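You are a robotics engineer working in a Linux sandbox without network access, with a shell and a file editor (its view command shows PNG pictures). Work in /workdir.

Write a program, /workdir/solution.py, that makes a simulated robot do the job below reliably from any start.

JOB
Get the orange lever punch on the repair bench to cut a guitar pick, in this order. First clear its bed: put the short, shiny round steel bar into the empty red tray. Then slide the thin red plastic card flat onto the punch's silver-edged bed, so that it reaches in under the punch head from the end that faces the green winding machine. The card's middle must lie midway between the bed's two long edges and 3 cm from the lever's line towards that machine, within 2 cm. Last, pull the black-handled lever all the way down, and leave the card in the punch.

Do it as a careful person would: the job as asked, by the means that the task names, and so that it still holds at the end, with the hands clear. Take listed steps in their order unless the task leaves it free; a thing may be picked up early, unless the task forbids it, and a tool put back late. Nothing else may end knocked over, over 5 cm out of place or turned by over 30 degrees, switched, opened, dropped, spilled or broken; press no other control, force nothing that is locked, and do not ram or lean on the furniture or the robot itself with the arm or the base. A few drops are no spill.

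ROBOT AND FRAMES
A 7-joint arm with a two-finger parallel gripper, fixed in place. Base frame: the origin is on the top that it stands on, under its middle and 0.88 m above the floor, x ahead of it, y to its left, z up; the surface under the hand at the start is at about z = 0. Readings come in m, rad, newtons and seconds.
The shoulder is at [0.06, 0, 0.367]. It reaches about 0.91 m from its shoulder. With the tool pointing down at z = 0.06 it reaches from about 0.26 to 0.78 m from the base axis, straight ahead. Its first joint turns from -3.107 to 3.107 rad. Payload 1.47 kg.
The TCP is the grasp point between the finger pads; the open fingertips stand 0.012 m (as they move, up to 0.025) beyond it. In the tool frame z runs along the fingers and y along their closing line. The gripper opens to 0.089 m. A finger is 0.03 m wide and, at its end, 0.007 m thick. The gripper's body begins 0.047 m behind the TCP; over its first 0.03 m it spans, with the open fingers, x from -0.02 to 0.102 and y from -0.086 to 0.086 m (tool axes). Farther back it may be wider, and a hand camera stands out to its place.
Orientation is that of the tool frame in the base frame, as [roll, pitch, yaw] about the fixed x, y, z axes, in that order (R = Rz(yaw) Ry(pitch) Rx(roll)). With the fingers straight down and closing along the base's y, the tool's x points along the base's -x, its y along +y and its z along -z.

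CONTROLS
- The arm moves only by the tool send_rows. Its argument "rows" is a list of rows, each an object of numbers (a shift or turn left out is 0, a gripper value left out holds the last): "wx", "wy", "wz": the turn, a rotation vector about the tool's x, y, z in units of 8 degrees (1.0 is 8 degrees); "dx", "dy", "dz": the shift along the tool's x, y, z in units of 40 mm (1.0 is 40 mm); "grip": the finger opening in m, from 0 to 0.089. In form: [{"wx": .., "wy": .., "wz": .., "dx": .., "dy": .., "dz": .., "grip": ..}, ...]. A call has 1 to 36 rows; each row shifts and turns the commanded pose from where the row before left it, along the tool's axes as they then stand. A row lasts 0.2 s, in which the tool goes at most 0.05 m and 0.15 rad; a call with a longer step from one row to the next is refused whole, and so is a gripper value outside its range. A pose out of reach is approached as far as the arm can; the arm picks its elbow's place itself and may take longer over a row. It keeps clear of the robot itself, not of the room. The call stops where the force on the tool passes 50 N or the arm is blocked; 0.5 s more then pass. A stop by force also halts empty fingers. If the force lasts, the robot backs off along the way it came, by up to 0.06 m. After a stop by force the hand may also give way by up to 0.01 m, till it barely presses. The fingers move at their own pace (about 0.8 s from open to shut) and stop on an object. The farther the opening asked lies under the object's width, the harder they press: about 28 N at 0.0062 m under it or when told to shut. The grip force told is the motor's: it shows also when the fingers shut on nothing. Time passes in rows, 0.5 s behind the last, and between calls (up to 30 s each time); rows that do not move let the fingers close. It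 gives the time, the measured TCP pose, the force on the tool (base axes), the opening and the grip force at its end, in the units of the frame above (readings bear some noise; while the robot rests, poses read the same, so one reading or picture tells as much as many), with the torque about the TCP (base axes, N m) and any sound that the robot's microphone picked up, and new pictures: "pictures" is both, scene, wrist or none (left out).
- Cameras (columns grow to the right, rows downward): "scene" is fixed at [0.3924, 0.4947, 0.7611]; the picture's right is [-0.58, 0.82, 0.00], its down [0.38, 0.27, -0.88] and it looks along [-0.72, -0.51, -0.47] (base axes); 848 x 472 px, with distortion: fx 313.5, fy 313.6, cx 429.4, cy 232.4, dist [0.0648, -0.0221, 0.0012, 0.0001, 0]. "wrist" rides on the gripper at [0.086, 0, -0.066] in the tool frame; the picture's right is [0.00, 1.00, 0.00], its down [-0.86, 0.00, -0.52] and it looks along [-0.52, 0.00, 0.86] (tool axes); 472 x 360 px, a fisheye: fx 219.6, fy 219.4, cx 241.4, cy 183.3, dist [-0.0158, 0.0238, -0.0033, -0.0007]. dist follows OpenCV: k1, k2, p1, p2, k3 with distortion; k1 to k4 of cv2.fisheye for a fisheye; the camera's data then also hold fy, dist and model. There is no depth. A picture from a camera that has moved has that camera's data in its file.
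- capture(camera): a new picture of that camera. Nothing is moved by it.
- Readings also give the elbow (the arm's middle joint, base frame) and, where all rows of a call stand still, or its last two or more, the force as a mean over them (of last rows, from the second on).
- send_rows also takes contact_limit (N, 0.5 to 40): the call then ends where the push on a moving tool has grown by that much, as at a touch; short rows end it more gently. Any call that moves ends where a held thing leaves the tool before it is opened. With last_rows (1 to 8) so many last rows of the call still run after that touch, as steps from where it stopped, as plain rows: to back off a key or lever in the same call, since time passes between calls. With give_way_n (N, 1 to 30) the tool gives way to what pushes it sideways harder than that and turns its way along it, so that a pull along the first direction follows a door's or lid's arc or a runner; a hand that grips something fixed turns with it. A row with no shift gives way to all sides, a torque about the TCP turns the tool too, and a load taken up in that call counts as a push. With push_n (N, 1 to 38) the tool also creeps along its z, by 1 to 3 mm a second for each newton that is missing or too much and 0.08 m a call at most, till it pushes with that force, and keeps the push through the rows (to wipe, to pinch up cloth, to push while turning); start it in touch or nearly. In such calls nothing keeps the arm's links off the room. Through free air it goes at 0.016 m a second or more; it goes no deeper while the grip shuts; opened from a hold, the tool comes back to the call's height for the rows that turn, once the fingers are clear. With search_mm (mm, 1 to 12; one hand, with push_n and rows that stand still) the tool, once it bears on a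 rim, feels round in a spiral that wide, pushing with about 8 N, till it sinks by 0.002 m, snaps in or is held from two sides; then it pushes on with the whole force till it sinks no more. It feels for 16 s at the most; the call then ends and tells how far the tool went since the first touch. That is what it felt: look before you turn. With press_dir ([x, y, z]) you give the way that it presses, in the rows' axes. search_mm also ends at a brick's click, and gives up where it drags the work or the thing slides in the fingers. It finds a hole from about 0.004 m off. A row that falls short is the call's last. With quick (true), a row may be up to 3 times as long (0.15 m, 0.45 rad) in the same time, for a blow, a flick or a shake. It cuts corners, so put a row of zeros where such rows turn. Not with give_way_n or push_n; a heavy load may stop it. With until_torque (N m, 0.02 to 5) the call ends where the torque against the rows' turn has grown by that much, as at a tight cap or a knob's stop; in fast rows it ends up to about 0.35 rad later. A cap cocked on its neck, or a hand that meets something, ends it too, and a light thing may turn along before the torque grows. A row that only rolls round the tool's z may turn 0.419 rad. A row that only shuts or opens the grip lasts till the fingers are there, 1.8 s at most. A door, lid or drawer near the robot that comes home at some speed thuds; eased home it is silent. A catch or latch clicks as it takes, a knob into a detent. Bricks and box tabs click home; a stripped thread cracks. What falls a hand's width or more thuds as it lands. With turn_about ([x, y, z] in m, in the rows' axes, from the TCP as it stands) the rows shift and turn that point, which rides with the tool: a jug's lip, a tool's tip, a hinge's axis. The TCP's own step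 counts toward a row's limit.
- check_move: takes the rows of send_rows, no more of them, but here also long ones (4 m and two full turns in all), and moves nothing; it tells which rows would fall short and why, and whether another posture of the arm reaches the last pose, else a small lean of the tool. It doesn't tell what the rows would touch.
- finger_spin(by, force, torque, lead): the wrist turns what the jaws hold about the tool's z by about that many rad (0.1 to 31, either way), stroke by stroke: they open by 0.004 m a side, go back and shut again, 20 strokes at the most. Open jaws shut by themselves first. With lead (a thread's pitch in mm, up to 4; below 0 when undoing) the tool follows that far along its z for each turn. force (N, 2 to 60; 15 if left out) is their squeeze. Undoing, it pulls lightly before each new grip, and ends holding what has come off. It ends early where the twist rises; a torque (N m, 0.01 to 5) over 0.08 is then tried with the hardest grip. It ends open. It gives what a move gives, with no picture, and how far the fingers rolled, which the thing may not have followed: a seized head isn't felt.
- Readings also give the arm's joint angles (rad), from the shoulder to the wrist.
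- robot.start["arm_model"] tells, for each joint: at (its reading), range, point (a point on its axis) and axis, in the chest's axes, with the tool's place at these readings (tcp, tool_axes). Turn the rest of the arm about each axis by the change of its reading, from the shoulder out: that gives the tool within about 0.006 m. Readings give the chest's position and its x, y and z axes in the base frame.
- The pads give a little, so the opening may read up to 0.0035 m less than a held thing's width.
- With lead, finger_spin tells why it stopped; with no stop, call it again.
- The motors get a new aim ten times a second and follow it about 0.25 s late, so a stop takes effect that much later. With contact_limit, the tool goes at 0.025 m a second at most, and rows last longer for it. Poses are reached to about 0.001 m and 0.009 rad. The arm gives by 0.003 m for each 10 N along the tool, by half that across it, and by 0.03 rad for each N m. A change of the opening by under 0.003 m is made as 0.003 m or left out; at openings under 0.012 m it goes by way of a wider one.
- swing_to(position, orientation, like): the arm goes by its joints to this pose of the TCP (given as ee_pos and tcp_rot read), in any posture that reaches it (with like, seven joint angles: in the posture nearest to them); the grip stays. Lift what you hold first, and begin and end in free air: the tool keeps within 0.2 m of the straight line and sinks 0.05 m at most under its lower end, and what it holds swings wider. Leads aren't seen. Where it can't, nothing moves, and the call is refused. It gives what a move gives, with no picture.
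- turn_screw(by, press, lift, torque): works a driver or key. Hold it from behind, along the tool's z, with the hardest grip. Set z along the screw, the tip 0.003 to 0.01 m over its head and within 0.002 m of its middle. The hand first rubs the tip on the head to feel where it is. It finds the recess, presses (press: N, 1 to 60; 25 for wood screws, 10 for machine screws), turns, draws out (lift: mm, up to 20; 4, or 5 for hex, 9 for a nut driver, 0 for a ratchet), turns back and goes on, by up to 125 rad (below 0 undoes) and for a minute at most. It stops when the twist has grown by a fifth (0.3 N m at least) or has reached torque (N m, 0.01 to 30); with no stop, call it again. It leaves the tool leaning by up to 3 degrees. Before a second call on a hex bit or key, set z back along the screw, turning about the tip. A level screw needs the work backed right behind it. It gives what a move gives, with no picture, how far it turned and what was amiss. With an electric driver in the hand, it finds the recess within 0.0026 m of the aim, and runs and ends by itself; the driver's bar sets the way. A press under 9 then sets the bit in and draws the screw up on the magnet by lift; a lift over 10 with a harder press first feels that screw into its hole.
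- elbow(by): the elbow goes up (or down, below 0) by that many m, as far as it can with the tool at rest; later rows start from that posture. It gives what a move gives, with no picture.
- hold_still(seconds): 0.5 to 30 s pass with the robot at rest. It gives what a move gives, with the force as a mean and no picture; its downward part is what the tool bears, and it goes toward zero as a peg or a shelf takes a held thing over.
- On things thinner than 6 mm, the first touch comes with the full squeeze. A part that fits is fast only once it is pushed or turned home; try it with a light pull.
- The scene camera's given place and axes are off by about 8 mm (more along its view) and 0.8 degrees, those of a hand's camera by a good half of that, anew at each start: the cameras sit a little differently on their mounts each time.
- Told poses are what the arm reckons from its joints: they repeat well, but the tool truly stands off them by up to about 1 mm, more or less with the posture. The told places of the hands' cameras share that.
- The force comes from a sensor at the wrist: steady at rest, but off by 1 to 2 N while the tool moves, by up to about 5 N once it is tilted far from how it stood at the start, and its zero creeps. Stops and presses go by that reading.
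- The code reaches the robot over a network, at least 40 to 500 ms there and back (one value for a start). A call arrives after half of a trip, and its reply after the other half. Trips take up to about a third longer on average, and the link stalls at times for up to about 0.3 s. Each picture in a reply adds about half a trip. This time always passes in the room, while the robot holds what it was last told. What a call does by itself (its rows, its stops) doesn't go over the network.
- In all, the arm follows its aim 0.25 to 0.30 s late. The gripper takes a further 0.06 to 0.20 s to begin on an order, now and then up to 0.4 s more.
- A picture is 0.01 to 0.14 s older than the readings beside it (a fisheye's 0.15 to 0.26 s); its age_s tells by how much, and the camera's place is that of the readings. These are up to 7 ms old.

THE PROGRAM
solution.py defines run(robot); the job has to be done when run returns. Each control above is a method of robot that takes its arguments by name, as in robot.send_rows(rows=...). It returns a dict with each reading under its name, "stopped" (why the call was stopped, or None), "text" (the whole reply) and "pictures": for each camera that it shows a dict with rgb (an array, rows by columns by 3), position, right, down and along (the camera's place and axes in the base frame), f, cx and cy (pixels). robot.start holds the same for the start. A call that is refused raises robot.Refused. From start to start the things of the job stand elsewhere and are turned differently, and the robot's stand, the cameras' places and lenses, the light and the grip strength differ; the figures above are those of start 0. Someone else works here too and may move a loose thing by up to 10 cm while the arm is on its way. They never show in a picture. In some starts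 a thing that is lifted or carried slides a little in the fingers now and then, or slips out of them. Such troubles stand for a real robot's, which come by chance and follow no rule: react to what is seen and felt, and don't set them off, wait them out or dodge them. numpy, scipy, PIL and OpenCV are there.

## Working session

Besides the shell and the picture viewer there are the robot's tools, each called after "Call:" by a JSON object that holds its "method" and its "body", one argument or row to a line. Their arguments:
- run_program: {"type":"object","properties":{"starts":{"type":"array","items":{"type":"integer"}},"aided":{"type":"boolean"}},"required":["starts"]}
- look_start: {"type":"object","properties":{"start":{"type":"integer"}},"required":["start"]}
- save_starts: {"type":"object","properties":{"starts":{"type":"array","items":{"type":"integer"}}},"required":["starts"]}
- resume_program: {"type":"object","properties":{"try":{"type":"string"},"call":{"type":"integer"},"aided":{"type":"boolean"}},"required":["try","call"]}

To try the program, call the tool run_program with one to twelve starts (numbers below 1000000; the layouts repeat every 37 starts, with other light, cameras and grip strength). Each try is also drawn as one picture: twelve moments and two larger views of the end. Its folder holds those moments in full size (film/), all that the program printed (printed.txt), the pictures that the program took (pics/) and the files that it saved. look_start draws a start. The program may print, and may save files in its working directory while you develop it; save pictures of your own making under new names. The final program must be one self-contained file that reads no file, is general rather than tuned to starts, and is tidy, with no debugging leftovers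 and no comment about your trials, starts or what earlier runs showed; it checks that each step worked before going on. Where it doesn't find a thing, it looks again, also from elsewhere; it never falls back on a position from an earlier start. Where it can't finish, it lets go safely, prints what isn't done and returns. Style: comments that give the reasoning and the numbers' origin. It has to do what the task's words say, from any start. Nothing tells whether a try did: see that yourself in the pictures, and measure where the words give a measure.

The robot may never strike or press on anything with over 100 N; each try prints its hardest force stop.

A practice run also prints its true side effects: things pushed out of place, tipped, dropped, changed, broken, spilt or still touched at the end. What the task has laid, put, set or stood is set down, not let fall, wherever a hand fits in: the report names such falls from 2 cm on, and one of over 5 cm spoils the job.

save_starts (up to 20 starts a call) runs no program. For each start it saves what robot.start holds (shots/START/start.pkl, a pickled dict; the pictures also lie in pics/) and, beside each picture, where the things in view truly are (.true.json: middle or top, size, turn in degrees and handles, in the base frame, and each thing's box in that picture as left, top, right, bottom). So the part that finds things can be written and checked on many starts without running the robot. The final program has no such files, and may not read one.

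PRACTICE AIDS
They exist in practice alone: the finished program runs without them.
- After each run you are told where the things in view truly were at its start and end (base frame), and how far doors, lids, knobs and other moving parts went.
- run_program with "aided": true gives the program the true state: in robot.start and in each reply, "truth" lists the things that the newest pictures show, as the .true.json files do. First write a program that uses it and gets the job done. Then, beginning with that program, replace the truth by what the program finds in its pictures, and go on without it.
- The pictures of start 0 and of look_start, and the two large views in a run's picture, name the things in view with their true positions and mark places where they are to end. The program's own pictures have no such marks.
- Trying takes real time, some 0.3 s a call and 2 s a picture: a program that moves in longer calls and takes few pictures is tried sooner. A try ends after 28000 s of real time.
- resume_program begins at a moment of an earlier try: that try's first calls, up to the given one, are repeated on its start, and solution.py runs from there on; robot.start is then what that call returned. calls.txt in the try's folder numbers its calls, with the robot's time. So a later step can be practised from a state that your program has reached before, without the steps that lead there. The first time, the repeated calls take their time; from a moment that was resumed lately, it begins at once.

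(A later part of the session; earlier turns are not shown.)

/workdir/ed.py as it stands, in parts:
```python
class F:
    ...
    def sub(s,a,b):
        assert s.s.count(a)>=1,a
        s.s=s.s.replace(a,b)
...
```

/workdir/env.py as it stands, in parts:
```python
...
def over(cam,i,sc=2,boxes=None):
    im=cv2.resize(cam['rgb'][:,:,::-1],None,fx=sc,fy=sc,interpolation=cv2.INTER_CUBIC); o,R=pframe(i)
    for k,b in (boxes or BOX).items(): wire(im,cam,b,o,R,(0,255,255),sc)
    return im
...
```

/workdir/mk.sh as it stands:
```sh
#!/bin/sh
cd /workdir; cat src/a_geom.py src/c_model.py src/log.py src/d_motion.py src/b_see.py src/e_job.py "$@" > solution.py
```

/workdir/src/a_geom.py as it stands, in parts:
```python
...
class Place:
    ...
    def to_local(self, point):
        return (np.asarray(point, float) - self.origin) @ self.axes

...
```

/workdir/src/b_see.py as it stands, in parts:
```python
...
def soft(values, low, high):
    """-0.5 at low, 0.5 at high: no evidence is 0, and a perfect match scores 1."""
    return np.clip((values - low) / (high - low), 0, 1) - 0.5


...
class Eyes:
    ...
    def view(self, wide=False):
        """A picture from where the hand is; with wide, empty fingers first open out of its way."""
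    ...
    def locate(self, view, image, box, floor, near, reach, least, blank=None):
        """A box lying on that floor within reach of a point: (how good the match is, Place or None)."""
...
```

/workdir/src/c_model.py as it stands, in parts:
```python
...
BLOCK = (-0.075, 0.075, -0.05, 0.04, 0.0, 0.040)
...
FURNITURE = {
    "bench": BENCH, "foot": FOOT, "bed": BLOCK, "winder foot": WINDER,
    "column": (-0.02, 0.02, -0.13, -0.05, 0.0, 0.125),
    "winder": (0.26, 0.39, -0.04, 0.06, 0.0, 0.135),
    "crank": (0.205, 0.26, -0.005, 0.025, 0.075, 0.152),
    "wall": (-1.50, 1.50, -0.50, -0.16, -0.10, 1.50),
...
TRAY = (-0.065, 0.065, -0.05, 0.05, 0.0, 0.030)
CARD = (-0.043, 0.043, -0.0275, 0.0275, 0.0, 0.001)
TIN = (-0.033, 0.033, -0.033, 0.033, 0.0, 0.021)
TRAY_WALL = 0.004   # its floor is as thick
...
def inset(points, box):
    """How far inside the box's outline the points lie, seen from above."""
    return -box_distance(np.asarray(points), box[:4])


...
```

```bash
cd /workdir && cat src/d_motion.py src/b_see.py
```

```text
# ---------------------------------------------------------------- moving

def between(poses, count):
    """Poses (tcp, axes, ...) joined by straight moves, count to a move: arrays of TCPs and of axes."""
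    tcps, axes = [poses[0][0]], [poses[0][1]]
    for (here, here_axes, *_), (there, there_axes, *_) in zip(poses, poses[1:]):
        spin = Rotation.from_matrix(here_axes.T @ there_axes).as_rotvec()
        for share in np.arange(1, count + 1) / count:
            tcps.append(here + share * (there - here))
            axes.append(here_axes @ Rotation.from_rotvec(share * spin).as_matrix())
    return np.array(tcps), np.array(axes)


class Hand:
    """Moves the arm: short straight moves by rows, long ones by checked paths of the joints."""

    def __init__(self, robot):
        self.robot, self.now = robot, robot.start
        self.arm, self.room = Arm(robot.start), None
        self.aim = self.tcp, self.axes   # the commanded pose, from which rows start
        self.opening = self.gap
        self.load = np.zeros((0, 4))     # balls of the held thing, in the tool frame
        self.margin = 0.04               # kept from things on long moves, until the room is well measured
        self.random = np.random.default_rng(0)
        # Elbow-up seeds keep the arm in one family of postures through the job.
        self.seeds = self.random.uniform([-1.0, -0.2, -1.2, 1.6, -1.2, 0.9, -2.8], [1.0, 1.1, 1.2, 2.5, 1.2, 1.8, 2.8],
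                                         (40, 7))

    tcp = property(lambda self: np.array(self.now["ee_pos"]))
    axes = property(lambda self: Rotation.from_euler("xyz", self.now["tcp_rot"]).as_matrix())
    joints = property(lambda self: np.array(self.now["joint angles"]))
    force = property(lambda self: np.array(self.now["ft_force"]))
    gap = property(lambda self: self.now["finger_gap"])

    @property
    def holding(self):
        """Shut fingers read 0 when empty and 1.2 mm on the card."""
        return self.opening == 0 and self.gap > 0.0005

    def take(self, reply, touch=False):
        """Note a move's reply. Returns whether it ended at a touch; any other stop is trouble."""
        self.now = reply
        LOG(self, 'move')
        if reply["stopped"]:
            self.aim = self.tcp, self.axes
            if not (touch and "as much as was asked" in reply["stopped"]):
                raise Trouble(reply["stopped"])
        return bool(reply["stopped"])

    def follow(self, poses, speed=0.12, **options):
        """Go through poses (tcp, axes[, opening]) at that speed in m/s. Returns whether it ended at a touch."""
        rows, (here, axes) = [], self.aim
        for target, target_axes, *opening in poses:
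            spin = Rotation.from_matrix(axes.T @ target_axes).as_rotvec()
            # A row lasts 0.2 s; a radian of turn counts as 0.3 m, the length of the hand.
            count = int(max(np.linalg.norm(target - here), 0.3 * np.linalg.norm(spin)) / (0.2 * speed)) + 1
            self.opening = opening[0] if opening else self.opening
            for _ in range(count):
                shift = axes.T @ (target - here) / count
                values = [*(shift / 0.04), *(spin / count / np.radians(8)), self.opening]
                rows.append(dict(zip(("dx", "dy", "dz", "wx", "wy", "wz", "grip"), map(float, values))))
                axes = axes @ Rotation.from_rotvec(spin / count).as_matrix()
            here = target
        self.aim = here, axes
        for first in range(0, len(rows), 36):
            if self.take(self.robot.send_rows(rows=rows[first:first + 36], **options), "contact_limit" in options):
                return True
        if "push_n" in options:
            self.aim = self.tcp, self.axes
        return False

    def shift(self, by, speed=0.12, **options):
        return self.follow([(self.aim[0] + by, self.aim[1])], speed, **options)

    def grip(self, opening):
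        if opening != self.opening or opening == 0:
            self.opening = opening
            self.take(self.robot.send_rows(rows=[{"grip": float(opening)}]))

    def balls(self, opening=None):
        return np.vstack([hand_balls(self.gap if opening is None else opening), self.load])

    def leeway(self, poses, balls, skip=()):
        """The least gap between the room and these balls of the tool on straight moves through the poses."""
        gaps = self.room.gaps(carried(balls, *between(poses, 4)))
        gaps["crank"] = gaps["crank"] - 0.008   # it turns at the lightest touch
        return min(gap.min() for name, gap in gaps.items() if name not in skip and name != "odds and ends")

    def gaps(self, q, hand=True):
        """The gap to each obstacle (rows) in each posture (columns)."""
        balls = self.arm.balls(q)
        if hand:
            balls = np.concatenate([balls, carried(self.balls(), *self.arm.forward(q)[:2])], 1)
        return np.array(list(self.room.gaps(balls).values()))

    def posture(self, poses):
        """The posture for the first pose from which the others follow best, and its cost (inf if none)."""
        target, q = poses[0][0] - self.arm.points[0], self.seeds.copy()
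        q[:, 0] += np.arctan2(target[1], target[0]) - 0.5 * q[:, 2]
        q[0] = self.joints
        first, cost = None, np.zeros(len(q))
        for target, axes, *_ in poses:
            q, reached = self.arm.solve(target, axes, q)
            first = q if first is None else first
            gap, room = self.gaps(q, hand=False).min(0), self.arm.joint_room(q)
            strain = 60 * np.maximum(0, 0.05 - gap) + 8 * np.maximum(0, 0.45 - room) + 0.4 * q[:, 2] ** 2 + 0.15 * q[:, 4] ** 2
            cost = np.maximum(cost, np.where(reached & (gap > 0.01) & (room > 0.12), strain, np.inf))
        cost = cost + 0.15 * np.linalg.norm(first - self.joints, axis=1)
        return first[np.argmin(cost)], cost.min()

    def choose(self, options, plan):
        """The cheapest plan (cost, poses, ...) for the options (cost, ...), or None. plan(...) gives None or
        a plan, to whose cost the option's and the posture's are added. Options are tried while they can win."""
        best, tried = None, 0
        for cost, *option in sorted(options, key=lambda option: option[0]):
            least = best[0] if best else np.inf
            if cost > least or tried >= (25 if best else 80):
                break
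            more, *result = plan(*option) or (np.inf,)
            if cost + more < least:
                cost, tried = cost + more + self.posture(result[0])[1], tried + 1
                if cost < least:
                    best = (cost, *result)
                    chosen = option # LOG
        if best: LOG(self, 'choose', plan.__qualname__[4:12], best[0], *chosen)
        return best

    def route(self, goal):
        """Corners of a path of the joints to the goal that keeps clear of the room, or None."""
        start, margin = self.joints, self.margin
        ends = self.gaps(np.array([start, goal])) - 0.002

        def line(a, b, step):
            return np.linspace(a, b, int(np.abs(b - a).max() / step) + 2)

        def advance(a, b):
            """b, or the last posture on the way to it that keeps the margin from everything;
            near the ends little more is asked than they have themselves."""
            q = line(a, b, 0.03)
            wanted = np.minimum(ends[:, :1] + 0.04 * np.abs(q - start)[:, :6].max(1),
                                ends[:, 1:] + 0.04 * np.abs(q - goal)[:, :6].max(1))
            clear = (self.gaps(q) >= np.minimum(margin, wanted)).all(0)
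            return b if clear.all() else q[max(0, np.argmin(clear) - 2)]

        def grow(tree, target):
            """A tree is a list of paths from its root; the nearest is led on towards the target."""
            path = tree[np.argmin(np.linalg.norm(np.array([path[-1] for path in tree]) - target, axis=1))]
            tree.append(path + [advance(path[-1], target)])
            return tree[-1]

        def shortened(path):
            stops, corners = [q for a, b in zip(path, path[1:]) for q in line(a, b, 0.2)[1:]], path[:1]
            while stops:
                far = next((n for n in range(len(stops) - 1, 0, -1) if advance(corners[-1], stops[n]) is stops[n]), 0)
                corners, stops = corners + [stops[far]], stops[far + 1:]
            return corners

        if advance(start, goal) is goal:
            return [goal]
        # Two trees grow from the ends towards postures that hold the hand above or beside the direct
        # way, turned much as on it. Low and near ones come first, and a smaller margin last.
        trees = [[start]], [[goal]]
        for effort in np.linspace(0, 1, 12):
            margin = self.margin - 0.024 * max(0, effort - 0.5)
            targets = start + np.clip(self.random.uniform(-0.3, 1.3, (120, 1)), 0, 1) * (goal - start)
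            tcp, axes, _, _ = self.arm.forward(targets)
            tcp += self.random.normal(0, 0.06 + 0.06 * effort, tcp.shape)
            tcp[:, 2] += self.random.uniform(0, 0.06 + 0.3 * effort, 120) - 0.03
            axes = Rotation.from_rotvec(self.random.normal(0, 0.1 + 0.25 * effort, tcp.shape)).as_matrix() @ axes
            targets, _ = self.arm.solve(tcp, axes, targets, rounds=8)
            for number, target in enumerate(targets[self.arm.joint_room(targets) > 0.1]):
                one = grow(trees[number % 2], target)
                other = grow(trees[1 - number % 2], one[-1])
                if other[-1] is one[-1]:
                    LOG(self, 'route', effort, number)
                    path = one + other[-2::-1] if number % 2 else other + one[-2::-1]   # from the goal back
                    return shortened(shortened(path)[::-1])[1:]
        return None

    def travel(self, poses):
        """Go to the first pose, in a posture that suits the poses after it. A held thing takes the
        shortest and lowest of several ways."""
        def length_and_height(route):
            tcps = self.arm.forward(np.vstack([np.linspace(a, b, 8) for a, b in zip([self.joints] + route, route)]))[0]
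            return np.linalg.norm(np.diff(tcps, axis=0), axis=1).sum() + 2 * tcps[:, 2].max()

        goal, cost = self.posture(poses)
        if not np.isfinite(cost):
            raise Trouble("a pose is out of reach")
        routes = [route for _ in range(4 if self.holding else 1) if (route := self.route(goal))]
        for corner in min(routes or fail("no clear way for the arm"), key=length_and_height):
            # Short swings, so that the arm's own path is the one that was checked.
            for q in np.linspace(self.joints, corner, int(np.abs(corner - self.joints)[:6].max() / 0.7) + 2)[1:]:
                tcps, axes, _, _ = self.arm.forward(np.linspace(self.joints, q, 7)[1:])
                try:
                    reply = self.robot.swing_to(position=tcps[-1].tolist(), like=q.tolist(),
                                                orientation=Rotation.from_matrix(axes[-1]).as_euler("xyz").tolist())
                except self.robot.Refused:   # rows take the tool the same way, and pick the elbow's place themselves
                    LOG(self, 'refused', q)
                    self.follow(list(zip(tcps, axes)))
                else:
                    self.aim = tcps[-1], axes[-1]
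                    self.take(reply)


# ---------------------------------------------------------------- seeing

class View:
    """A picture with its camera. mount corrects the camera's place (shift and turn in its own
    axes), cast its colours; hidden are balls (x, y, z, radius) that block the view."""

    def __init__(self, picture, mount=np.zeros(6), cast=np.zeros(3), hidden=np.zeros((0, 4))):
        self.picture, self.hidden = picture, hidden
        self.centre, self.axes = self.pose(mount)
        # Ratios of the colours do not change with brightness; adding 8 calms the grain in the dark.
        self.colour = np.log(cv2.GaussianBlur(np.float32(picture["rgb"]), (0, 0), 0.7) + 8) - np.float32(cast)
        red, green, blue = np.moveaxis(self.colour, 2, 0)
        self.warmth = red - blue                            # steel 0.1, wood 0.7, orange and red 1.3
        self.redness = red - green - np.abs(green - blue)   # green -0.6, wood -0.1, orange 0, red 0.9

    def pose(self, mount):
        axes = np.array([self.picture[name] for name in ("right", "down", "along")])
        return self.picture["position"] + mount[:3] @ axes, Rotation.from_rotvec(mount[3:]).as_matrix() @ axes

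    def sample(self, image, points):
        """The image's values at a 2-D array of points; NaN where the camera cannot see them."""
        camera, k = self.picture, self.picture["dist"]
        rays = unit(points - self.centre)
        x, y, z = np.moveaxis(rays @ self.axes.T, -1, 0)
        angle = np.arccos(np.clip(z, -1, 1))
        if camera["model"] == "fisheye":
            scale = angle * np.polyval([k[3], k[2], k[1], k[0], 1], angle ** 2) / (np.hypot(x, y) + 1e-9)
            x, y = x * scale, y * scale
        else:
            x, y = x / np.maximum(z, 0.1), y / np.maximum(z, 0.1)
            r2 = x * x + y * y
            scale = np.polyval([k[4], k[1], k[0], 1], r2)
            x, y = (x * scale + 2 * k[2] * x * y + k[3] * (r2 + 2 * x * x),
                    y * scale + 2 * k[3] * x * y + k[2] * (r2 + 2 * y * y))
        values = cv2.remap(np.float32(image), np.float32(camera["f"] * x + camera["cx"]),
                           np.float32(camera["fy"] * y + camera["cy"]), cv2.INTER_LINEAR, borderValue=np.nan)
        unseen = angle > 1.04   # the fisheye's image circle; the other lens model folds back beyond it
        for ball in self.hidden:
            way = ball[:3] - self.centre
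            if way @ way > (1.5 * ball[3]) ** 2:
                unseen |= rays @ way > np.sqrt(way @ way - ball[3] ** 2)
        values[unseen] = np.nan
        return values


def grid(place, xs, ys, height):
    x, y = np.meshgrid(xs, ys)
    return place.to_base(np.stack([x, y, np.full_like(x, height)], -1))


def search(chart, points, boxes, yaws):
    """Slide and turn a pattern over a chart (values at a grid of points along the base's axes, NaN
    for unseen). The pattern is boxes (sign, box); each scores its mean less that of a frame round it.
    Returns the best Place and its score."""
    step, chart = points[0, 1, 0] - points[0, 0, 0], np.nan_to_num(chart)
    size = int(1.6 * max(np.hypot(np.abs(box[:2]).max(), np.abs(box[2:4]).max()) for _, box in boxes) / step) + 1
    offsets = step * np.arange(-size, size + 1)
    best = None, -np.inf
    for yaw in yaws:
        local, kernel = grid(Place(0, 0, -yaw), offsets, offsets, 0)[..., :2], 0
        for sign, (x0, x1, y0, y1, *_) in boxes:
            out = (np.abs(2 * local - [x0 + x1, y0 + y1]) / [x1 - x0, y1 - y0]).max(-1)
            inside, frame = out < 1, (out >= 1) & (out < 1.6)
            kernel = kernel + sign * (inside / inside.sum() - frame / frame.sum())
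        score = cv2.filter2D(chart, -1, np.float32(kernel), borderType=cv2.BORDER_CONSTANT)
        at = np.unravel_index(np.argmax(score), score.shape)
        if score[at] > best[1]:
            best = Place(*points[at][:2], yaw), score[at]
    return best


def outline(box, place, eye):
    """Points and outward normals round a box's outline from the eye: the lower edge of the sides
    that face it, the upper edge of the others."""
    points, normals, eye = [], [], place.to_local(eye)
    for axis in (0, 1):
        for end, normal in zip(box[2 * axis:2 * axis + 2], (-np.eye(3)[axis], np.eye(3)[axis])):
            for along in np.arange(box[2 - 2 * axis] + 0.004, box[3 - 2 * axis] - 0.003, 0.003):
                point = np.array([along, along, box[5]])
                point[axis] = end
                point[2] = box[4] if (eye - point) @ normal > 0 else box[5]
                points.append(point)
                normals.append(normal)
    return np.array(points), np.array(normals)


def fit(start, marks, reach, mount, calibrate=False):
    """Fit a Place to edges in pictures, and if asked the camera's mount too. marks are (view, image,
    box, line): the image falls outwards across the box's outline, or with line dips on it.
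    Returns the Place, the mount, and the share of the outlines on which the marks were found."""
    numbers = np.r_[start.origin[:2], start.yaw, mount]
    free, floor = 9 if calibrate else 3, start.origin[2]
    # Unseen edges leave things as they were told; the mount is told to about 4 mm and 0.5 degrees.
    told, doubt = np.r_[numbers[:3], np.zeros(6)], np.r_[reach, reach, 0.2, np.repeat([0.004, 0.009], 3)]
    for span in (reach, reach / 2, 0.003):
        # Along each normal, in steps of 0.5 mm: a step is taken over 3 mm, a line against 4 mm each side.
        place, found, offsets = Place(*numbers[:3], floor), [], np.arange(-span - 0.004, span + 0.0041, 0.0005)
        for view, image, box, line in marks:
            view.centre, view.axes = view.pose(numbers[3:])
            points, normals = outline(box, place, view.centre)
            across = view.sample(image, place.to_base(points[:, None] + offsets[:, None] * normals[:, None]))
            strength = np.nan_to_num((across[:, :-16] + across[:, 16:]) / 2 - across[:, 8:-8] if line
                                     else across[:, 5:-11] - across[:, 11:-5])
            seen = strength.max(1) > 0.1
            spots = place.to_base(points + offsets[8 + strength.argmax(1), None] * normals)
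            found.append((view, (spots[seen] - view.centre) @ view.axes.T, points[seen], normals[seen], len(seen)))

        def misses(guess):
            guess, result = np.r_[guess, numbers[free:]], []
            for view, rays, points, normals, _ in found:
                centre, axes = view.pose(guess[3:])
                rays = rays @ axes
                spots = centre + rays * ((floor + points[:, 2] - centre[2]) / rays[:, 2])[:, None]
                result.append(((Place(*guess[:3]).to_local(spots) - points) * normals).sum(1))
            return np.concatenate(result + [0.0005 * (guess - told) / doubt])

        numbers[:free] = least_squares(misses, numbers[:free], loss="cauchy", f_scale=span / 5, x_scale=0.01).x
    share = (np.abs(misses(numbers[:free])[:-9]) < 0.0015).sum() / sum(entry[-1] for entry in found)
    return Place(*numbers[:3], floor), numbers[3:], share


def soft(values, low, high):
    """-0.5 at low, 0.5 at high: no evidence is 0, and a perfect match scores 1."""
    return np.clip((values - low) / (high - low), 0, 1) - 0.5


def find_punch(views):
    """Roughly where the punch stands, and how surely: an orange oblong with the winder's green one beside it."""
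    points = grid(Place(0, 0, 0), np.arange(-0.5, 1.1, 0.008), np.arange(-1.0, 1.0, 0.008), 0.02)
    chart = 0
    for view in views:
        warmth, redness = view.sample(view.warmth, points), view.sample(view.redness, points)
        warmth -= np.nanpercentile(warmth, 70)   # most of what is seen is wood, and the rest colder
        chart += np.nan_to_num(np.clip(warmth, 0, 0.4) * (redness < 0.4) - np.clip(-0.2 - redness, 0, 0.3))
    return search(chart, points, [(1, FOOT), (-1, WINDER)], np.radians(np.arange(0, 360, 3)))


class Eyes:
    """Takes pictures with the hand's camera and finds the loose things in them."""

    def __init__(self, hand):
        self.hand, self.mount, self.cast, self.last = hand, np.zeros(6), np.zeros(3), None

    def view(self, wide=False):
        """A picture from where the hand is; with wide, empty fingers first open out of its way."""
        hand = self.hand
        if not hand.holding:
            hand.grip(max(hand.opening, wide * 0.08))
        picture = hand.robot.capture(camera="wrist")["pictures"]["wrist"]
        hidden = np.vstack([carried(hand.balls(), hand.tcp, hand.axes), hand.room.lever_balls()])
        self.last = View(picture, self.mount, self.cast, hidden + [0, 0, 0, 0.002])
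        return self.last

    def balance(self, view):
        """Take the colour cast from the bench in front of the punch, which is to read (150, 112, 72)."""
        points = grid(self.hand.room.punch, np.arange(-0.2, 0.3, 0.01), np.arange(0.11, 0.45, 0.01), 0)
        wood = np.nanmedian(view.sample(view.colour, points).reshape(-1, 3), 0)
        self.cast = self.cast + wood - np.log(np.array([150.0, 112.0, 72.0]) + 8)

    def locate(self, view, image, box, floor, near, reach, least, blank=None):
        """A box lying on that floor within reach of a point: (how good the match is, Place or None)."""
        steps = np.arange(-reach, reach, 0.002 if reach < 0.2 else 0.003)
        points = grid(Place(*near[:2], 0), steps, steps, floor + (box[4] + box[5]) / 2)
        chart = view.sample(image, points)
        if blank:
            chart[inset(blank.to_local(points), TRAY) > -0.008] = np.nan
        place, score = search(chart, points, [(1, box)], np.radians(np.arange(0, 180, 6)))
        place.origin[2] = floor
        place, _, share = fit(place, [(view, image, box, False)], 0.008, self.mount)
        LOG(self.hand, 'see', place, box, score, share)
        return (score + 0.3 * share, place) if score > least else (0, None)

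    def tray(self, view, near, reach):
        return self.locate(view, soft(view.redness, 0.1, 0.5), TRAY, 0.0, near, reach, 0.55)[1]

    def card(self, view, near, reach):
        """The card's size in the picture tells whether it lies on the bench, the tin or the bed."""
        found = [self.locate(view, soft(view.redness, 0.1, 0.5), CARD, floor, near, reach, 0.55, self.hand.room.tray)
                 for floor in (0.0, TIN[5], BLOCK[5])]
        return max(found, key=lambda match: match[0])[1]

    def bar(self, view, near, reach):
        """Steel is colder than what it lies on, wood or paint, and not green or blue. The bar's flanks
        mirror its surroundings, so it shows as a strip near its top."""
        room, strip = self.hand.room, (-0.034, 0.034, -0.01, 0.01, 0.015, 0.015)
        around = np.maximum(cv2.medianBlur(np.uint8(np.clip(view.warmth, 0, 2) * 100), 61) / 100, 0.7)
        steel = np.where(view.redness > -0.4, soft(1 - view.warmth / around, 0.25, 0.75), -0.5)
        found = [self.locate(view, steel, strip, floor, near, reach, 0.55) for floor in (TRAY_WALL, BLOCK[5])]
        found = [(score, bar) for score, bar in found if bar and abs(room.floor(bar.origin) - bar.origin[2]) < 0.015]
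        bar = max(found, key=lambda match: match[0], default=(0, None))[1]
        if bar:
            bar.origin[2] = room.floor(bar.origin)
        return bar

    def tray_unmoved(self, view):
        """Whether what shows of the tray's outline is red 6 mm inside and not 6 mm outside."""
        tray = self.hand.room.tray
        points, normals = outline(TRAY, tray, view.centre)
        inner, outer = view.sample(soft(view.redness, 0.1, 0.5),
                                   tray.to_base([points - 0.006 * normals, points + 0.006 * normals]))
        steps = (inner - outer)[np.isfinite(inner - outer)]
        LOG(self.hand, 'unmoved', len(steps), np.mean(steps > 0.4))
        return len(steps) > 30 and np.mean(steps > 0.4) > 0.7
```

```bash
cd /workdir && cat ed.py lg.sh && cat pt.py | head -60 && cat fake.py | head -120
```

```text
class F:
    def __init__(s,p): s.p=p
    def __enter__(s): s.s=open(s.p).read(); return s
    def __exit__(s,t,*a):
        if t is None: open(s.p,'w').write(s.s)
    def sub(s,a,b):
        assert s.s.count(a)>=1,a
        s.s=s.s.replace(a,b)
    def cut(s,a,b,new):
        i=s.s.index(a); j=s.s.index(b,i) if b else len(s.s); s.s=s.s[:i]+new+s.s[j:]
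#!/bin/sh
# lg.sh run [from to] : compact log; free swings left out
awk -v a=${2:-0} -v b=${3:-9999} '{t=substr($0,2,6)+0} t>=a && t<=b' runs/$1/log.txt | sed -E 's/ q \[[^]]*\]//; s/ +/ /g; s/\[ /[/g; s/ \]/]/g' | cut -c1-${W:-170}
exec(open('solution.py').read())
from env import st,pframe,truth,loadpic
import glob
class H: pass
def setup(run):
    i=int(run.split('start')[1]); o,Rp=pframe(i); P=Place(o[0],o[1],np.arctan2(Rp[1,0],Rp[0,0]))
    h=H(); h.room=Room(P); t=truth(i)['reject tray']; h.room.tray=Place(*t['centre'][:2],np.radians(t['yaw']))
    e=Eyes(h); fs=sorted(glob.glob(f'runs/{run}/pics/*wrist.png'))[1:]
    vs=[mkview(e,f) for f in fs[:3]]
    h.room.punch,e.mount,share=fit(P,[(v,v.warmth,b,b is RIM) for v in vs for b in (FOOT,RIM)],0.012,e.mount,calibrate=True)
    e.balance(vs[0]); e.share=share
    return e,fs
def mkview(e,f,gap=0.08):
    c=loadpic(f)
    for k in ('position','right','down','along'): c[k]=np.array(c[k])
    A=np.array([[0,1,0],[-.857,0,-.515],[-.515,0,.857]]); R=np.array([c['right'],c['down'],c['along']]).T@A
    tcp=c['position']-R@CAMERA
    hid=np.vstack([carried(hand_balls(gap),tcp,R),e.hand.room.lever_balls()])+[0,0,0,.002]
    return View(c,e.mount,e.cast,hid)
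seen=[]
def LOG(hand,what,*a):
    if what=='see': seen.append(f"{np.round(hand.room.punch.to_local(a[0].origin),3)} {np.degrees(wrap(a[0].yaw-hand.room.punch.yaw,np.pi)):.0f} s{a[2]:.2f}/{a[3]:.2f}".replace('  ',' '))
"""Kinematic stand-in: runs the whole plan with true places, no physics."""
exec(open('solution.py').read())
from env import st,pframe,truth
import time
class Fake:
    class Refused(Exception): pass
    def __init__(s,i):
        s.start=st(i); s.arm=Arm(s.start); s.q=np.array(s.start['joint angles']); s.width=0; s.gap=0.088; s.swings=0; s.high=0; s.short=0; s.least=(1,'')
        t,a,_,_=s.arm.forward(s.q); s.p,s.R=t[0],a[0]
    def reply(s,stopped=None):
        return {'ee_pos':s.p,'tcp_rot':Rotation.from_matrix(s.R).as_euler('xyz'),'joint angles':s.q,'ft_force':[0,0,0],'finger_gap':max(s.gap,s.width),'stopped':stopped,'clock':0,'text':''}
    def swing_to(s,position,orientation,like):
        s.q=np.array(like); s.p=np.array(position); s.R=Rotation.from_euler('xyz',orientation).as_matrix(); s.swings+=1
        if s.width>0.01: s.high=max(s.high,s.p[2])
        return s.reply()
    def send_rows(s,rows,**k):
        sink=k.get('contact_limit')==2 and len(rows)==7
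        for r in rows:
            s.p=s.p+s.R@np.array([r.get(n,0) for n in ('dx','dy','dz')])*0.04
            s.R=s.R@Rotation.from_rotvec(np.array([r.get(n,0) for n in ('wx','wy','wz')])*np.radians(8)).as_matrix(); s.gap=r['grip']
            if sink: s.p[2]+=max(0,s.job.bar.origin[2]-(carried(hand_balls(s.gap),s.p,s.R)@[0,0,1,-1]).min())
            q,ok=s.arm.solve(s.p,s.R,s.q); s.q=q[0]; s.short+=not ok[0]
            g=s.job.room.gaps(s.arm.balls(q)); n=min(g,key=lambda n:g[n].min()); s.least=min(s.least,(round(float(g[n].min()),3),n))
        return s.reply('as much as was asked' if sink else None)
def go(i,verbose=False):
    r=Fake(i); job=r.job=Job(r); hand=job.hand; o,Rp=pframe(i); P=Place(o[0],o[1],np.arctan2(Rp[1,0],Rp[0,0])); hand.room=Room(P); T=truth(i); out=[]
    def at(n,z): return Place(*T[n]['centre'][:2],np.radians(T[n]['yaw']),z)
    e=job.eyes; e.view=lambda wide=False:((hand.grip(0.08) if wide and not hand.holding else None),1)
    e.bar=lambda *a:job.bar; e.card=lambda *a:job.card; e.tray_unmoved=lambda v:True
    grasp=job.bar_grasp
    def g2():
        res=grasp(); job.w=res[3].width if res else 0; return res
    job.bar_grasp=g2; grip=hand.grip
    def grip2(o):
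        r.width=job.w if o<job.w-0.005 or o==0 else 0; grip(o)
    hand.grip=grip2; job.w=0
    job.drag=lambda a,b,p:hand.follow([a,b,(b[0]+0.012*UP,b[1])])
    slide0=job.slide
    def slide2(place,goal,box,push):
        job.w=0; slide0(place,goal,box,push)
        if box is BAR: job.bar=goal; out.append('FREED')
    job.slide=slide2
    def survey():
        hand.grip(0.04); job.overview(); job.bed_view(-1); job.bed_view(1); hand.margin=0.025
        job.room.tray=at('reject tray',0); job.note_card(at('celluloid blank',0.021)); job.bar=at('steel tone bar',0.04)
    def card(): job.w=0.0011; job.pick_card()
    def slide():
        job.w=0; g=np.random.default_rng(i); job.card=Place(*P.to_base([g.uniform(0,0.055),g.uniform(-.015,.015),0])[:2],P.yaw+g.uniform(-.4,.4),0.04); job.slide(job.card,job.card_goal,CARD,3)
    def lever():
        job.w=0
        try: job.pull_lever()
        except Trouble as t:
            if 'all the way' not in str(t): raise
    for name,f in (('S',survey),('look',job.bar_in_tray),('pick',job.pick_bar),('put',job.put_bar),('chk',job.bar_in_tray),('card',card),('lay',job.lay_card),('see',job.bed_view),('slide',slide),('see',job.bed_view),('lever',lever),('see',job.bed_view)):
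        n=r.swings; t=time.time()
        try: f()
        except Trouble as t: out.append(f'{name}: !!! {t}'); break
        out.append(f'{name}{r.swings-n}' if r.swings-n>4 and name not in ('S','card') else '')
    return ' '.join(filter(None,out))+f' high {r.high:.2f}'+(f' short {r.short} {r.least}' if r.short or r.least[0]<0.025 else '')
if __name__=='__main__':
    def LOG(h,w,*a):
        if w=='route' and a[0]>0.6: print(f'({a[0]:.1f})',end='')
        if w in ('deeper','free'): C[w]=' '.join(str(np.round(x,3)) for x in a)
        if w=='choose' and a[0].startswith(('bar','slide')): C[a[0]]=' '.join(f'{float(x):.2g}' for x in a[1:])
    C={}
    for i in map(int,sys.argv[1:]):
        C.clear(); t=time.time(); print(i,go(i),C.get('bar_gras'),'|',C.get('bar_rest'),'|',C.get('deeper'),C.get('free',''),f'{time.time()-t:.0f}s',flush=True)
```

```bash
cd /workdir && cat > /tmp/e1.py <<'EOF'
from ed import F
with F('src/b_see.py') as f:
    f.sub('''least, blank=None):
        """A box lying on that floor within reach of a point: (how good the match is, Place or None)."""''','''least, blanks=()):
        """A box lying on that floor within reach of a point: (how good the match is, Place or None).
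        blanks are look-alikes (Place, box) to pass over."""''')
    f.sub('''        if blank:
            chart[inset(blank.to_local(points), TRAY) > -0.008] = np.nan
''','''        for place, blank in blanks:
            chart[inset(place.to_local(points), blank) > -0.008] = np.nan
''')
    f.sub('''        found = [self.locate(view, soft(view.redness, 0.1, 0.5), CARD, floor, near, reach, 0.55, self.hand.room.tray)
                 for floor in (0.0, TIN[5], BLOCK[5])]
''','''        red, blanks = soft(view.redness, 0.1, 0.5), [(self.hand.room.tray, TRAY)]
        found = [self.locate(view, red, CARD, floor, near, reach, 0.55, blanks) for floor in (0.0, TIN[5], BLOCK[5])]
''')
    f.sub('''        found = [self.locate(view, steel, strip, floor, near, reach, 0.55) for floor in (TRAY_WALL, BLOCK[5])]
''','''        blanks = [(room.punch, FURNITURE[name]) for name in ("winder", "tuner", "dauber and dish", "wall")]
        found = [self.locate(view, steel, strip, floor, near, reach, 0.6, blanks) for floor in (TRAY_WALL, BLOCK[5])]
''')
EOF
python3 /tmp/e1.py 2>&1 || PYTHONPATH=. python3 /tmp/e1.py; ./mk.sh; grep -h "see.*0.034 at" runs/013*/log.txt runs/013/*/log.txt 2>/dev/null | awk '{print $(NF-2)}' | sort -n | uniq -c | tr '\n' ' '; ls runs | tail -30
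```

```text
      1 0.22       2 0.26       3 0.29       1 0.50       3 0.52       1 0.53       3 0.54       4 0.55       1 0.56       1 0.57       1 0.58       2 0.59       1 0.60       3 0.61       2 0.62       1 0.63       1 0.64       8 0.65       5 0.67       4 0.68       8 0.69       5 0.70      10 0.71       4 0.72       5 0.73       1 0.74       4 0.75       6 0.76       3 0.77       1 0.78       2 0.79       5 0.80       4 0.81       5 0.82       3 0.83       2 0.84       3 0.85       2 0.86       1 0.87 010_start29
010_start3
010_start35
010_start5
011_start3
011_start8
012_start1
012_start21
012_start35
012_start4
013_start37
013_start38
013_start39
013_start40
013_start41
013_start42
013_start43
013_start44
013_start45
013_start46
013_start47
013_start48
014_start47
015_start38
016_start38
017_start38
017_start39
017_start4
017_start40
018_start47
```

```bash
cd /workdir && for r in runs/012* runs/013*; do echo -n "$r: "; grep "see.* 0.034 at" $r/log.txt | sed -E 's/.* at \[ *([-0-9.e]+) +([-0-9.e]+) +([-0-9.e]+) *\].*score ([0-9.]+) share ([0-9.]+)/\4/' | paste -sd' ' | awk '{for(i=1;i<NF;i+=2) printf "%s/%s  ", $i,$(i+1); print ""}'; done
```

```text
runs/012_start1: 0.74/0.81  0.54/0.80  0.71/0.52  
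runs/012_start21: 0.74/0.83  0.54/0.78  0.84/0.66  
runs/012_start35: 0.75/0.88  0.65/0.80  0.85/0.66  
runs/012_start4: 0.79/0.78  0.66/0.75  0.74/0.57  
runs/013_start37: 0.76/0.81  0.52/0.83  0.84/0.71  
runs/013_start38: 0.75/0.81  0.53/0.80  0.26/0.29  0.26/0.29  0.22/0.29  0.58/0.61  0.55/0.61  0.52/0.60  0.63/0.71  0.65/0.67  0.71/0.71  0.67/0.70  0.71/0.71  0.65/0.67  0.70/0.73  0.67/0.69  0.69/0.72  0.65/0.67  0.73/0.69  0.68/0.68  0.68/0.75  0.65/0.68  0.70/0.72  0.65/0.69  0.73/0.71  
runs/013_start39: 0.70/0.80  0.54/0.82  0.71/0.52  
runs/013_start40: 0.74/0.79  0.55/0.81  0.85/0.61  
runs/013_start41: 0.76/0.76  0.65/0.78  0.79/0.62  
runs/013_start42: 0.77/0.76  0.65/0.73  0.82/0.59  
runs/013_start43: 0.75/0.82  0.69/0.72  0.80/0.62  
runs/013_start44: 0.69/0.81  0.50/0.73  0.77/0.57  
runs/013_start45: 0.72/0.86  0.56/0.85  0.75/0.54  
runs/013_start46: 0.76/0.83  0.54/0.84  0.87/0.64  
runs/013_start47: 0.71/0.86  0.55/0.80  0.65/0.82  0.69/0.82  0.69/0.83  0.70/0.85  
runs/013_start48: 0.71/0.76  0.55/0.77  0.80/0.59  
```

Call:
{"method": "run_program", "body": {
  "starts": [112,113,116,117,131,146],
  "aided": true
}}

```text
start 112: the program ran to its end; ended at 197 s after 73 calls; force stops 0; side effects: none; picture: runs/019_start112/film.png
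truly, at the start (base frame, m): steel tone bar middle [0.286, -0.461, 0.052], turned 80.0 degrees; reject tray middle [0.214, -0.199, 0.015], turned -180.0 degrees; celluloid blank middle [0.1, -0.2, 0.022], turned -90.0 degrees; pick punch bed top [0.266, -0.44, 0.04], turned 180.0 degrees; pick punch lever middle [0.24, -0.385, 0.155], turned to -0.0 degrees (shut 0.0, open 27.0); vinyl record middle [-0.24, -0.44, 0.394], turned -90.0 degrees; empty record sleeve middle [-0.24, -0.44, 0.392], turned -90.0 degrees
truly, at the end (base frame, m): steel tone bar middle [0.286, -0.465, 0.053], turned 62.0 degrees; reject tray middle [0.214, -0.199, 0.015], turned -180.0 degrees; celluloid blank middle [0.1, -0.2, 0.022], turned -90.0 degrees; pick punch bed top [0.266, -0.44, 0.04], turned 180.0 degrees; pick punch lever middle [0.24, -0.385, 0.155], turned to -0.0 degrees (shut 0.0, open 27.0); pickup winder crank middle [0.478, -0.43, 0.122], turned to 0.0 degrees (shut 0.0, open 360.0); sponge middle [0.44, -0.22, 0.016]; pickup bobbin middle [0.618, -0.42, 0.1], turned to -0.0 degrees (shut 0.0, open 360.0); guitar polish tin middle [0.1, -0.2, 0.011], turned -90.0 degrees
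truly, parts that move: pick punch lever turns from 0 (shut) to 27 (open) degrees: -0 at the start, -0 to -0 on the way, -0 at the end; pickup winder crank turns from 0 (shut) to 360 (open) degrees: 0 at the start, 0 to 0 on the way, 0 at the end; pickup bobbin turns from 0 (shut) to 360 (open) degrees: -0 at the start, -0 to -0 on the way, -0 at the end; pickup winder zero button slides from 0 (shut) to 3 (open) mm: -0 at the start, -0 to -0 on the way, -0 at the end; guitar tuner power switch turns from 0 (shut) to 24 (open) degrees: -0 at the start, -0 to -0 on the way, -0 at the end
putting the bar into the tray: the fingers missed the bar
putting the bar into the tray: the fingers missed the bar
putting the bar into the tray: the fingers missed the bar
putting the bar into the tray: the fingers missed the bar
putting the bar into the tray: the fingers missed the bar
Not done: putting the bar into the tray; sliding the card into the punch; pulling the lever

start 113: the program ran to its end; ended at 200 s after 98 calls; force stops 0; side effects: none; picture: runs/019_start113/film.png
truly, at the start (base frame, m): steel tone bar middle [0.228, -0.435, 0.052], turned 86.0 degrees; reject tray middle [0.263, -0.254, 0.015], turned -7.0 degrees; celluloid blank middle [0.05, -0.2, 0.022], turned -90.0 degrees; pick punch bed top [0.216, -0.44, 0.04], turned 180.0 degrees; pick punch lever middle [0.19, -0.385, 0.155], turned to -0.0 degrees (shut 0.0, open 27.0); pickup winder crank middle [0.428, -0.43, 0.122], turned to 0.0 degrees (shut 0.0, open 360.0)
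truly, at the end (base frame, m): steel tone bar middle [0.263, -0.254, 0.014], turned 171.0 degrees; reject tray middle [0.263, -0.254, 0.015], turned -7.0 degrees; celluloid blank middle [0.219, -0.439, 0.042], turned 0.0 degrees; pick punch bed top [0.216, -0.44, 0.04], turned 180.0 degrees; pick punch lever middle [0.19, -0.385, 0.155], turned to -0.0 degrees (shut 0.0, open 27.0); sponge middle [0.39, -0.22, 0.016]; pickup winder crank middle [0.428, -0.43, 0.122], turned to 0.0 degrees (shut 0.0, open 360.0); guitar polish tin middle [0.05, -0.201, 0.011], turned -90.0 degrees; pickup winder zero button middle [0.5, -0.387, 0.058], slid to -0.0 (shut 0.0, open 0.003); felt dauber middle [0.34, 0.045, 0.029], turned -90.0 degrees; pickup bobbin middle [0.568, -0.42, 0.1], turned to -0.0 degrees (shut 0.0, open 360.0); oil dish middle [0.45, 0.045, 0.013], turned -90.0 degrees
truly, parts that move: pick punch lever turns from 0 (shut) to 27 (open) degrees: -0 at the start, -0 to 25.1 on the way, -0 at the end; pickup winder crank turns from 0 (shut) to 360 (open) degrees: 0 at the start, 0 to 0 on the way, 0 at the end; pickup bobbin turns from 0 (shut) to 360 (open) degrees: -0 at the start, -0 to -0 on the way, -0 at the end; pickup winder zero button slides from 0 (shut) to 3 (open) mm: -0 at the start, -0 to -0 on the way, -0 at the end
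Done.

start 116: the program ran to its end; ended at 208 s after 100 calls; force stops 0; side effects: none; picture: runs/019_start116/film.png
truly, at the start (base frame, m): steel tone bar middle [0.172, -0.446, 0.05], turned -14.0 degrees; reject tray middle [0.197, -0.158, 0.015], turned 164.0 degrees; celluloid blank middle [0.0, -0.2, 0.022], turned -90.0 degrees; pick punch bed top [0.166, -0.44, 0.04], turned 180.0 degrees; pick punch lever middle [0.14, -0.385, 0.155], turned to -0.0 degrees (shut 0.0, open 27.0)
truly, at the end (base frame, m): steel tone bar middle [0.196, -0.157, 0.014], turned -31.0 degrees; reject tray middle [0.197, -0.158, 0.015], turned 164.0 degrees; celluloid blank middle [0.166, -0.442, 0.041], turned 0.0 degrees; pick punch bed top [0.166, -0.44, 0.04], turned 180.0 degrees; pick punch lever middle [0.14, -0.385, 0.155], turned to -0.0 degrees (shut 0.0, open 27.0); sponge middle [0.34, -0.22, 0.016]; pickup winder crank middle [0.378, -0.43, 0.122], turned to 0.0 degrees (shut 0.0, open 360.0); guitar polish tin middle [0.0, -0.201, 0.011], turned -90.0 degrees; pickup winder zero button middle [0.45, -0.387, 0.058], slid to -0.0 (shut 0.0, open 0.003); felt dauber middle [0.29, 0.045, 0.029], turned -90.0 degrees; pickup bobbin middle [0.518, -0.42, 0.1], turned to -0.0 degrees (shut 0.0, open 360.0); oil dish middle [0.4, 0.045, 0.013], turned -90.0 degrees
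truly, parts that move: pick punch lever turns from 0 (shut) to 27 (open) degrees: -0 at the start, -0 to 25.6 on the way, -0 at the end; pickup winder crank turns from 0 (shut) to 360 (open) degrees: 0 at the start, 0 to 0 on the way, 0 at the end; pickup bobbin turns from 0 (shut) to 360 (open) degrees: -0 at the start, -0 to -0 on the way, -0 at the end; pickup winder zero button slides from 0 (shut) to 3 (open) mm: -0 at the start, -0 to -0 on the way, -0 at the end; guitar tuner power switch turns from 0 (shut) to 24 (open) degrees: -0 at the start, -0 to -0 on the way, -0 at the end; turntable start button slides from 0 (shut) to 3 (open) mm: -0 at the start, -0 to -0 on the way, -0 at the end
Done.

start 117: the program ran to its end; ended at 182 s after 96 calls; force stops 0; side effects: none; picture: runs/019_start117/film.png
truly, at the start (base frame, m): steel tone bar middle [0.228, -0.458, 0.052], turned 120.0 degrees; reject tray middle [0.255, -0.216, 0.015], turned 84.0 degrees; celluloid blank middle [0.05, -0.2, 0.022], turned -90.0 degrees; pick punch bed top [0.216, -0.44, 0.04], turned -180.0 degrees; pick punch lever middle [0.19, -0.385, 0.155], turned to -0.0 degrees (shut 0.0, open 27.0); pickup winder crank middle [0.428, -0.43, 0.122], turned to 0.0 degrees (shut 0.0, open 360.0)
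truly, at the end (base frame, m): steel tone bar middle [0.259, -0.196, 0.014], turned 129.0 degrees; reject tray middle [0.255, -0.216, 0.015], turned 84.0 degrees; celluloid blank middle [0.22, -0.44, 0.042], turned -1.0 degrees; pick punch bed top [0.216, -0.44, 0.04], turned -180.0 degrees; pick punch lever middle [0.19, -0.385, 0.155], turned to -0.0 degrees (shut 0.0, open 27.0); sponge middle [0.39, -0.22, 0.016]; pickup winder crank middle [0.428, -0.43, 0.122], turned to 0.0 degrees (shut 0.0, open 360.0); guitar polish tin middle [0.05, -0.201, 0.011], turned -90.0 degrees; pickup winder zero button middle [0.5, -0.387, 0.058], slid to -0.0 (shut 0.0, open 0.003); felt dauber middle [0.34, 0.045, 0.029], turned -90.0 degrees; pickup bobbin middle [0.568, -0.42, 0.1], turned to -0.0 degrees (shut 0.0, open 360.0); oil dish middle [0.45, 0.045, 0.013], turned -90.0 degrees
truly, parts that move: pick punch lever turns from 0 (shut) to 27 (open) degrees: -0 at the start, -0 to 25.1 on the way, -0 at the end; pickup winder crank turns from 0 (shut) to 360 (open) degrees: 0 at the start, 0 to 0 on the way, 0 at the end; pickup bobbin turns from 0 (shut) to 360 (open) degrees: -0 at the start, -0 to -0 on the way, -0 at the end; pickup winder zero button slides from 0 (shut) to 3 (open) mm: -0 at the start, -0 to -0 on the way, -0 at the end
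Done.

start 131: the program ran to its end; ended at 166 s after 88 calls; force stops 0; side effects: none; picture: runs/019_start131/film.png
truly, at the start (base frame, m): steel tone bar middle [0.522, -0.124, 0.052], turned 108.0 degrees; reject tray middle [0.296, 0.076, 0.015], turned -144.0 degrees; celluloid blank middle [0.212, -0.071, 0.022], turned -45.0 degrees; pick punch bed top [0.499, -0.123, 0.04], turned -135.0 degrees; pick punch lever middle [0.442, -0.103, 0.155], turned to -0.0 degrees (shut 0.0, open 27.0); vinyl record middle [0.142, -0.481, 0.394], turned -45.0 degrees; empty record sleeve middle [0.142, -0.481, 0.392], turned -45.0 degrees
truly, at the end (base frame, m): steel tone bar middle [0.292, 0.073, 0.014], turned 36.0 degrees; reject tray middle [0.296, 0.076, 0.015], turned -144.0 degrees; celluloid blank middle [0.501, -0.123, 0.041], turned 45.0 degrees; pick punch bed top [0.499, -0.123, 0.04], turned -135.0 degrees; pick punch lever middle [0.442, -0.103, 0.155], turned to -0.0 degrees (shut 0.0, open 27.0); sponge middle [0.467, 0.156, 0.016]; pickup winder crank middle [0.642, 0.034, 0.122], turned to 0.0 degrees (shut 0.0, open 360.0); guitar polish tin middle [0.213, -0.071, 0.011], turned -45.0 degrees; pickup winder zero button middle [0.662, 0.116, 0.058], slid to -0.0 (shut 0.0, open 0.003); felt dauber middle [0.244, 0.308, 0.029], turned -45.0 degrees; pickup bobbin middle [0.734, 0.14, 0.1], turned to -0.0 degrees (shut 0.0, open 360.0); oil dish middle [0.322, 0.386, 0.013], turned -45.0 degrees
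truly, parts that move: pick punch lever turns from 0 (shut) to 27 (open) degrees: -0 at the start, -0 to 25.6 on the way, -0 at the end; pickup winder crank turns from 0 (shut) to 360 (open) degrees: 0 at the start, 0 to 0 on the way, 0 at the end; pickup winder zero button slides from 0 (shut) to 3 (open) mm: -0 at the start, -0 to -0 on the way, -0 at the end; pickup bobbin turns from 0 (shut) to 360 (open) degrees: -0 at the start, -0 to -0 on the way, -0 at the end
Done.

start 146: the program ran to its end; ended at 210 s after 88 calls; force stops 0; side effects: none; picture: runs/019_start146/film.png
truly, at the start (base frame, m): steel tone bar middle [0.186, -0.432, 0.052], turned -177.0 degrees; reject tray middle [0.141, -0.238, 0.015], turned -108.0 degrees; celluloid blank middle [0.0, -0.2, 0.022], turned -90.0 degrees; pick punch bed top [0.166, -0.44, 0.04], turned 180.0 degrees; pick punch lever middle [0.14, -0.385, 0.155], turned to -0.0 degrees (shut 0.0, open 27.0); pickup winder crank middle [0.378, -0.43, 0.122], turned to 0.0 degrees (shut 0.0, open 360.0)
truly, at the end (base frame, m): steel tone bar middle [0.141, -0.235, 0.014], turned 130.0 degrees; reject tray middle [0.144, -0.237, 0.015], turned -106.0 degrees; celluloid blank middle [0.165, -0.44, 0.041], turned 0.0 degrees; pick punch bed top [0.166, -0.44, 0.04], turned 180.0 degrees; pick punch lever middle [0.14, -0.385, 0.155], turned to -0.0 degrees (shut 0.0, open 27.0); sponge middle [0.34, -0.22, 0.016]; pickup winder crank middle [0.378, -0.43, 0.122], turned to 0.0 degrees (shut 0.0, open 360.0); guitar polish tin middle [0.0, -0.201, 0.011], turned -90.0 degrees; pickup winder zero button middle [0.45, -0.387, 0.058], slid to -0.0 (shut 0.0, open 0.003); felt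 dauber middle [0.29, 0.045, 0.029], turned -90.0 degrees; pickup bobbin middle [0.518, -0.42, 0.1], turned to -0.0 degrees (shut 0.0, open 360.0); oil dish middle [0.4, 0.045, 0.013], turned -90.0 degrees
truly, parts that move: pick punch lever turns from 0 (shut) to 27 (open) degrees: -0 at the start, -0 to 25.6 on the way, -0 at the end; pickup winder crank turns from 0 (shut) to 360 (open) degrees: 0 at the start, 0 to 0 on the way, 0 at the end; pickup bobbin turns from 0 (shut) to 360 (open) degrees: -0 at the start, -0 to -0 on the way, -0 at the end; pickup winder zero button slides from 0 (shut) to 3 (open) mm: -0 at the start, -0 to -0 on the way, -0 at the end; guitar tuner power switch turns from 0 (shut) to 24 (open) degrees: -0 at the start, -0 to -0 on the way, -0 at the end; turntable start button slides from 0 (shut) to 3 (open) mm: -0 at the start, -0 to -0 on the way, -0 at the end
Done.
```

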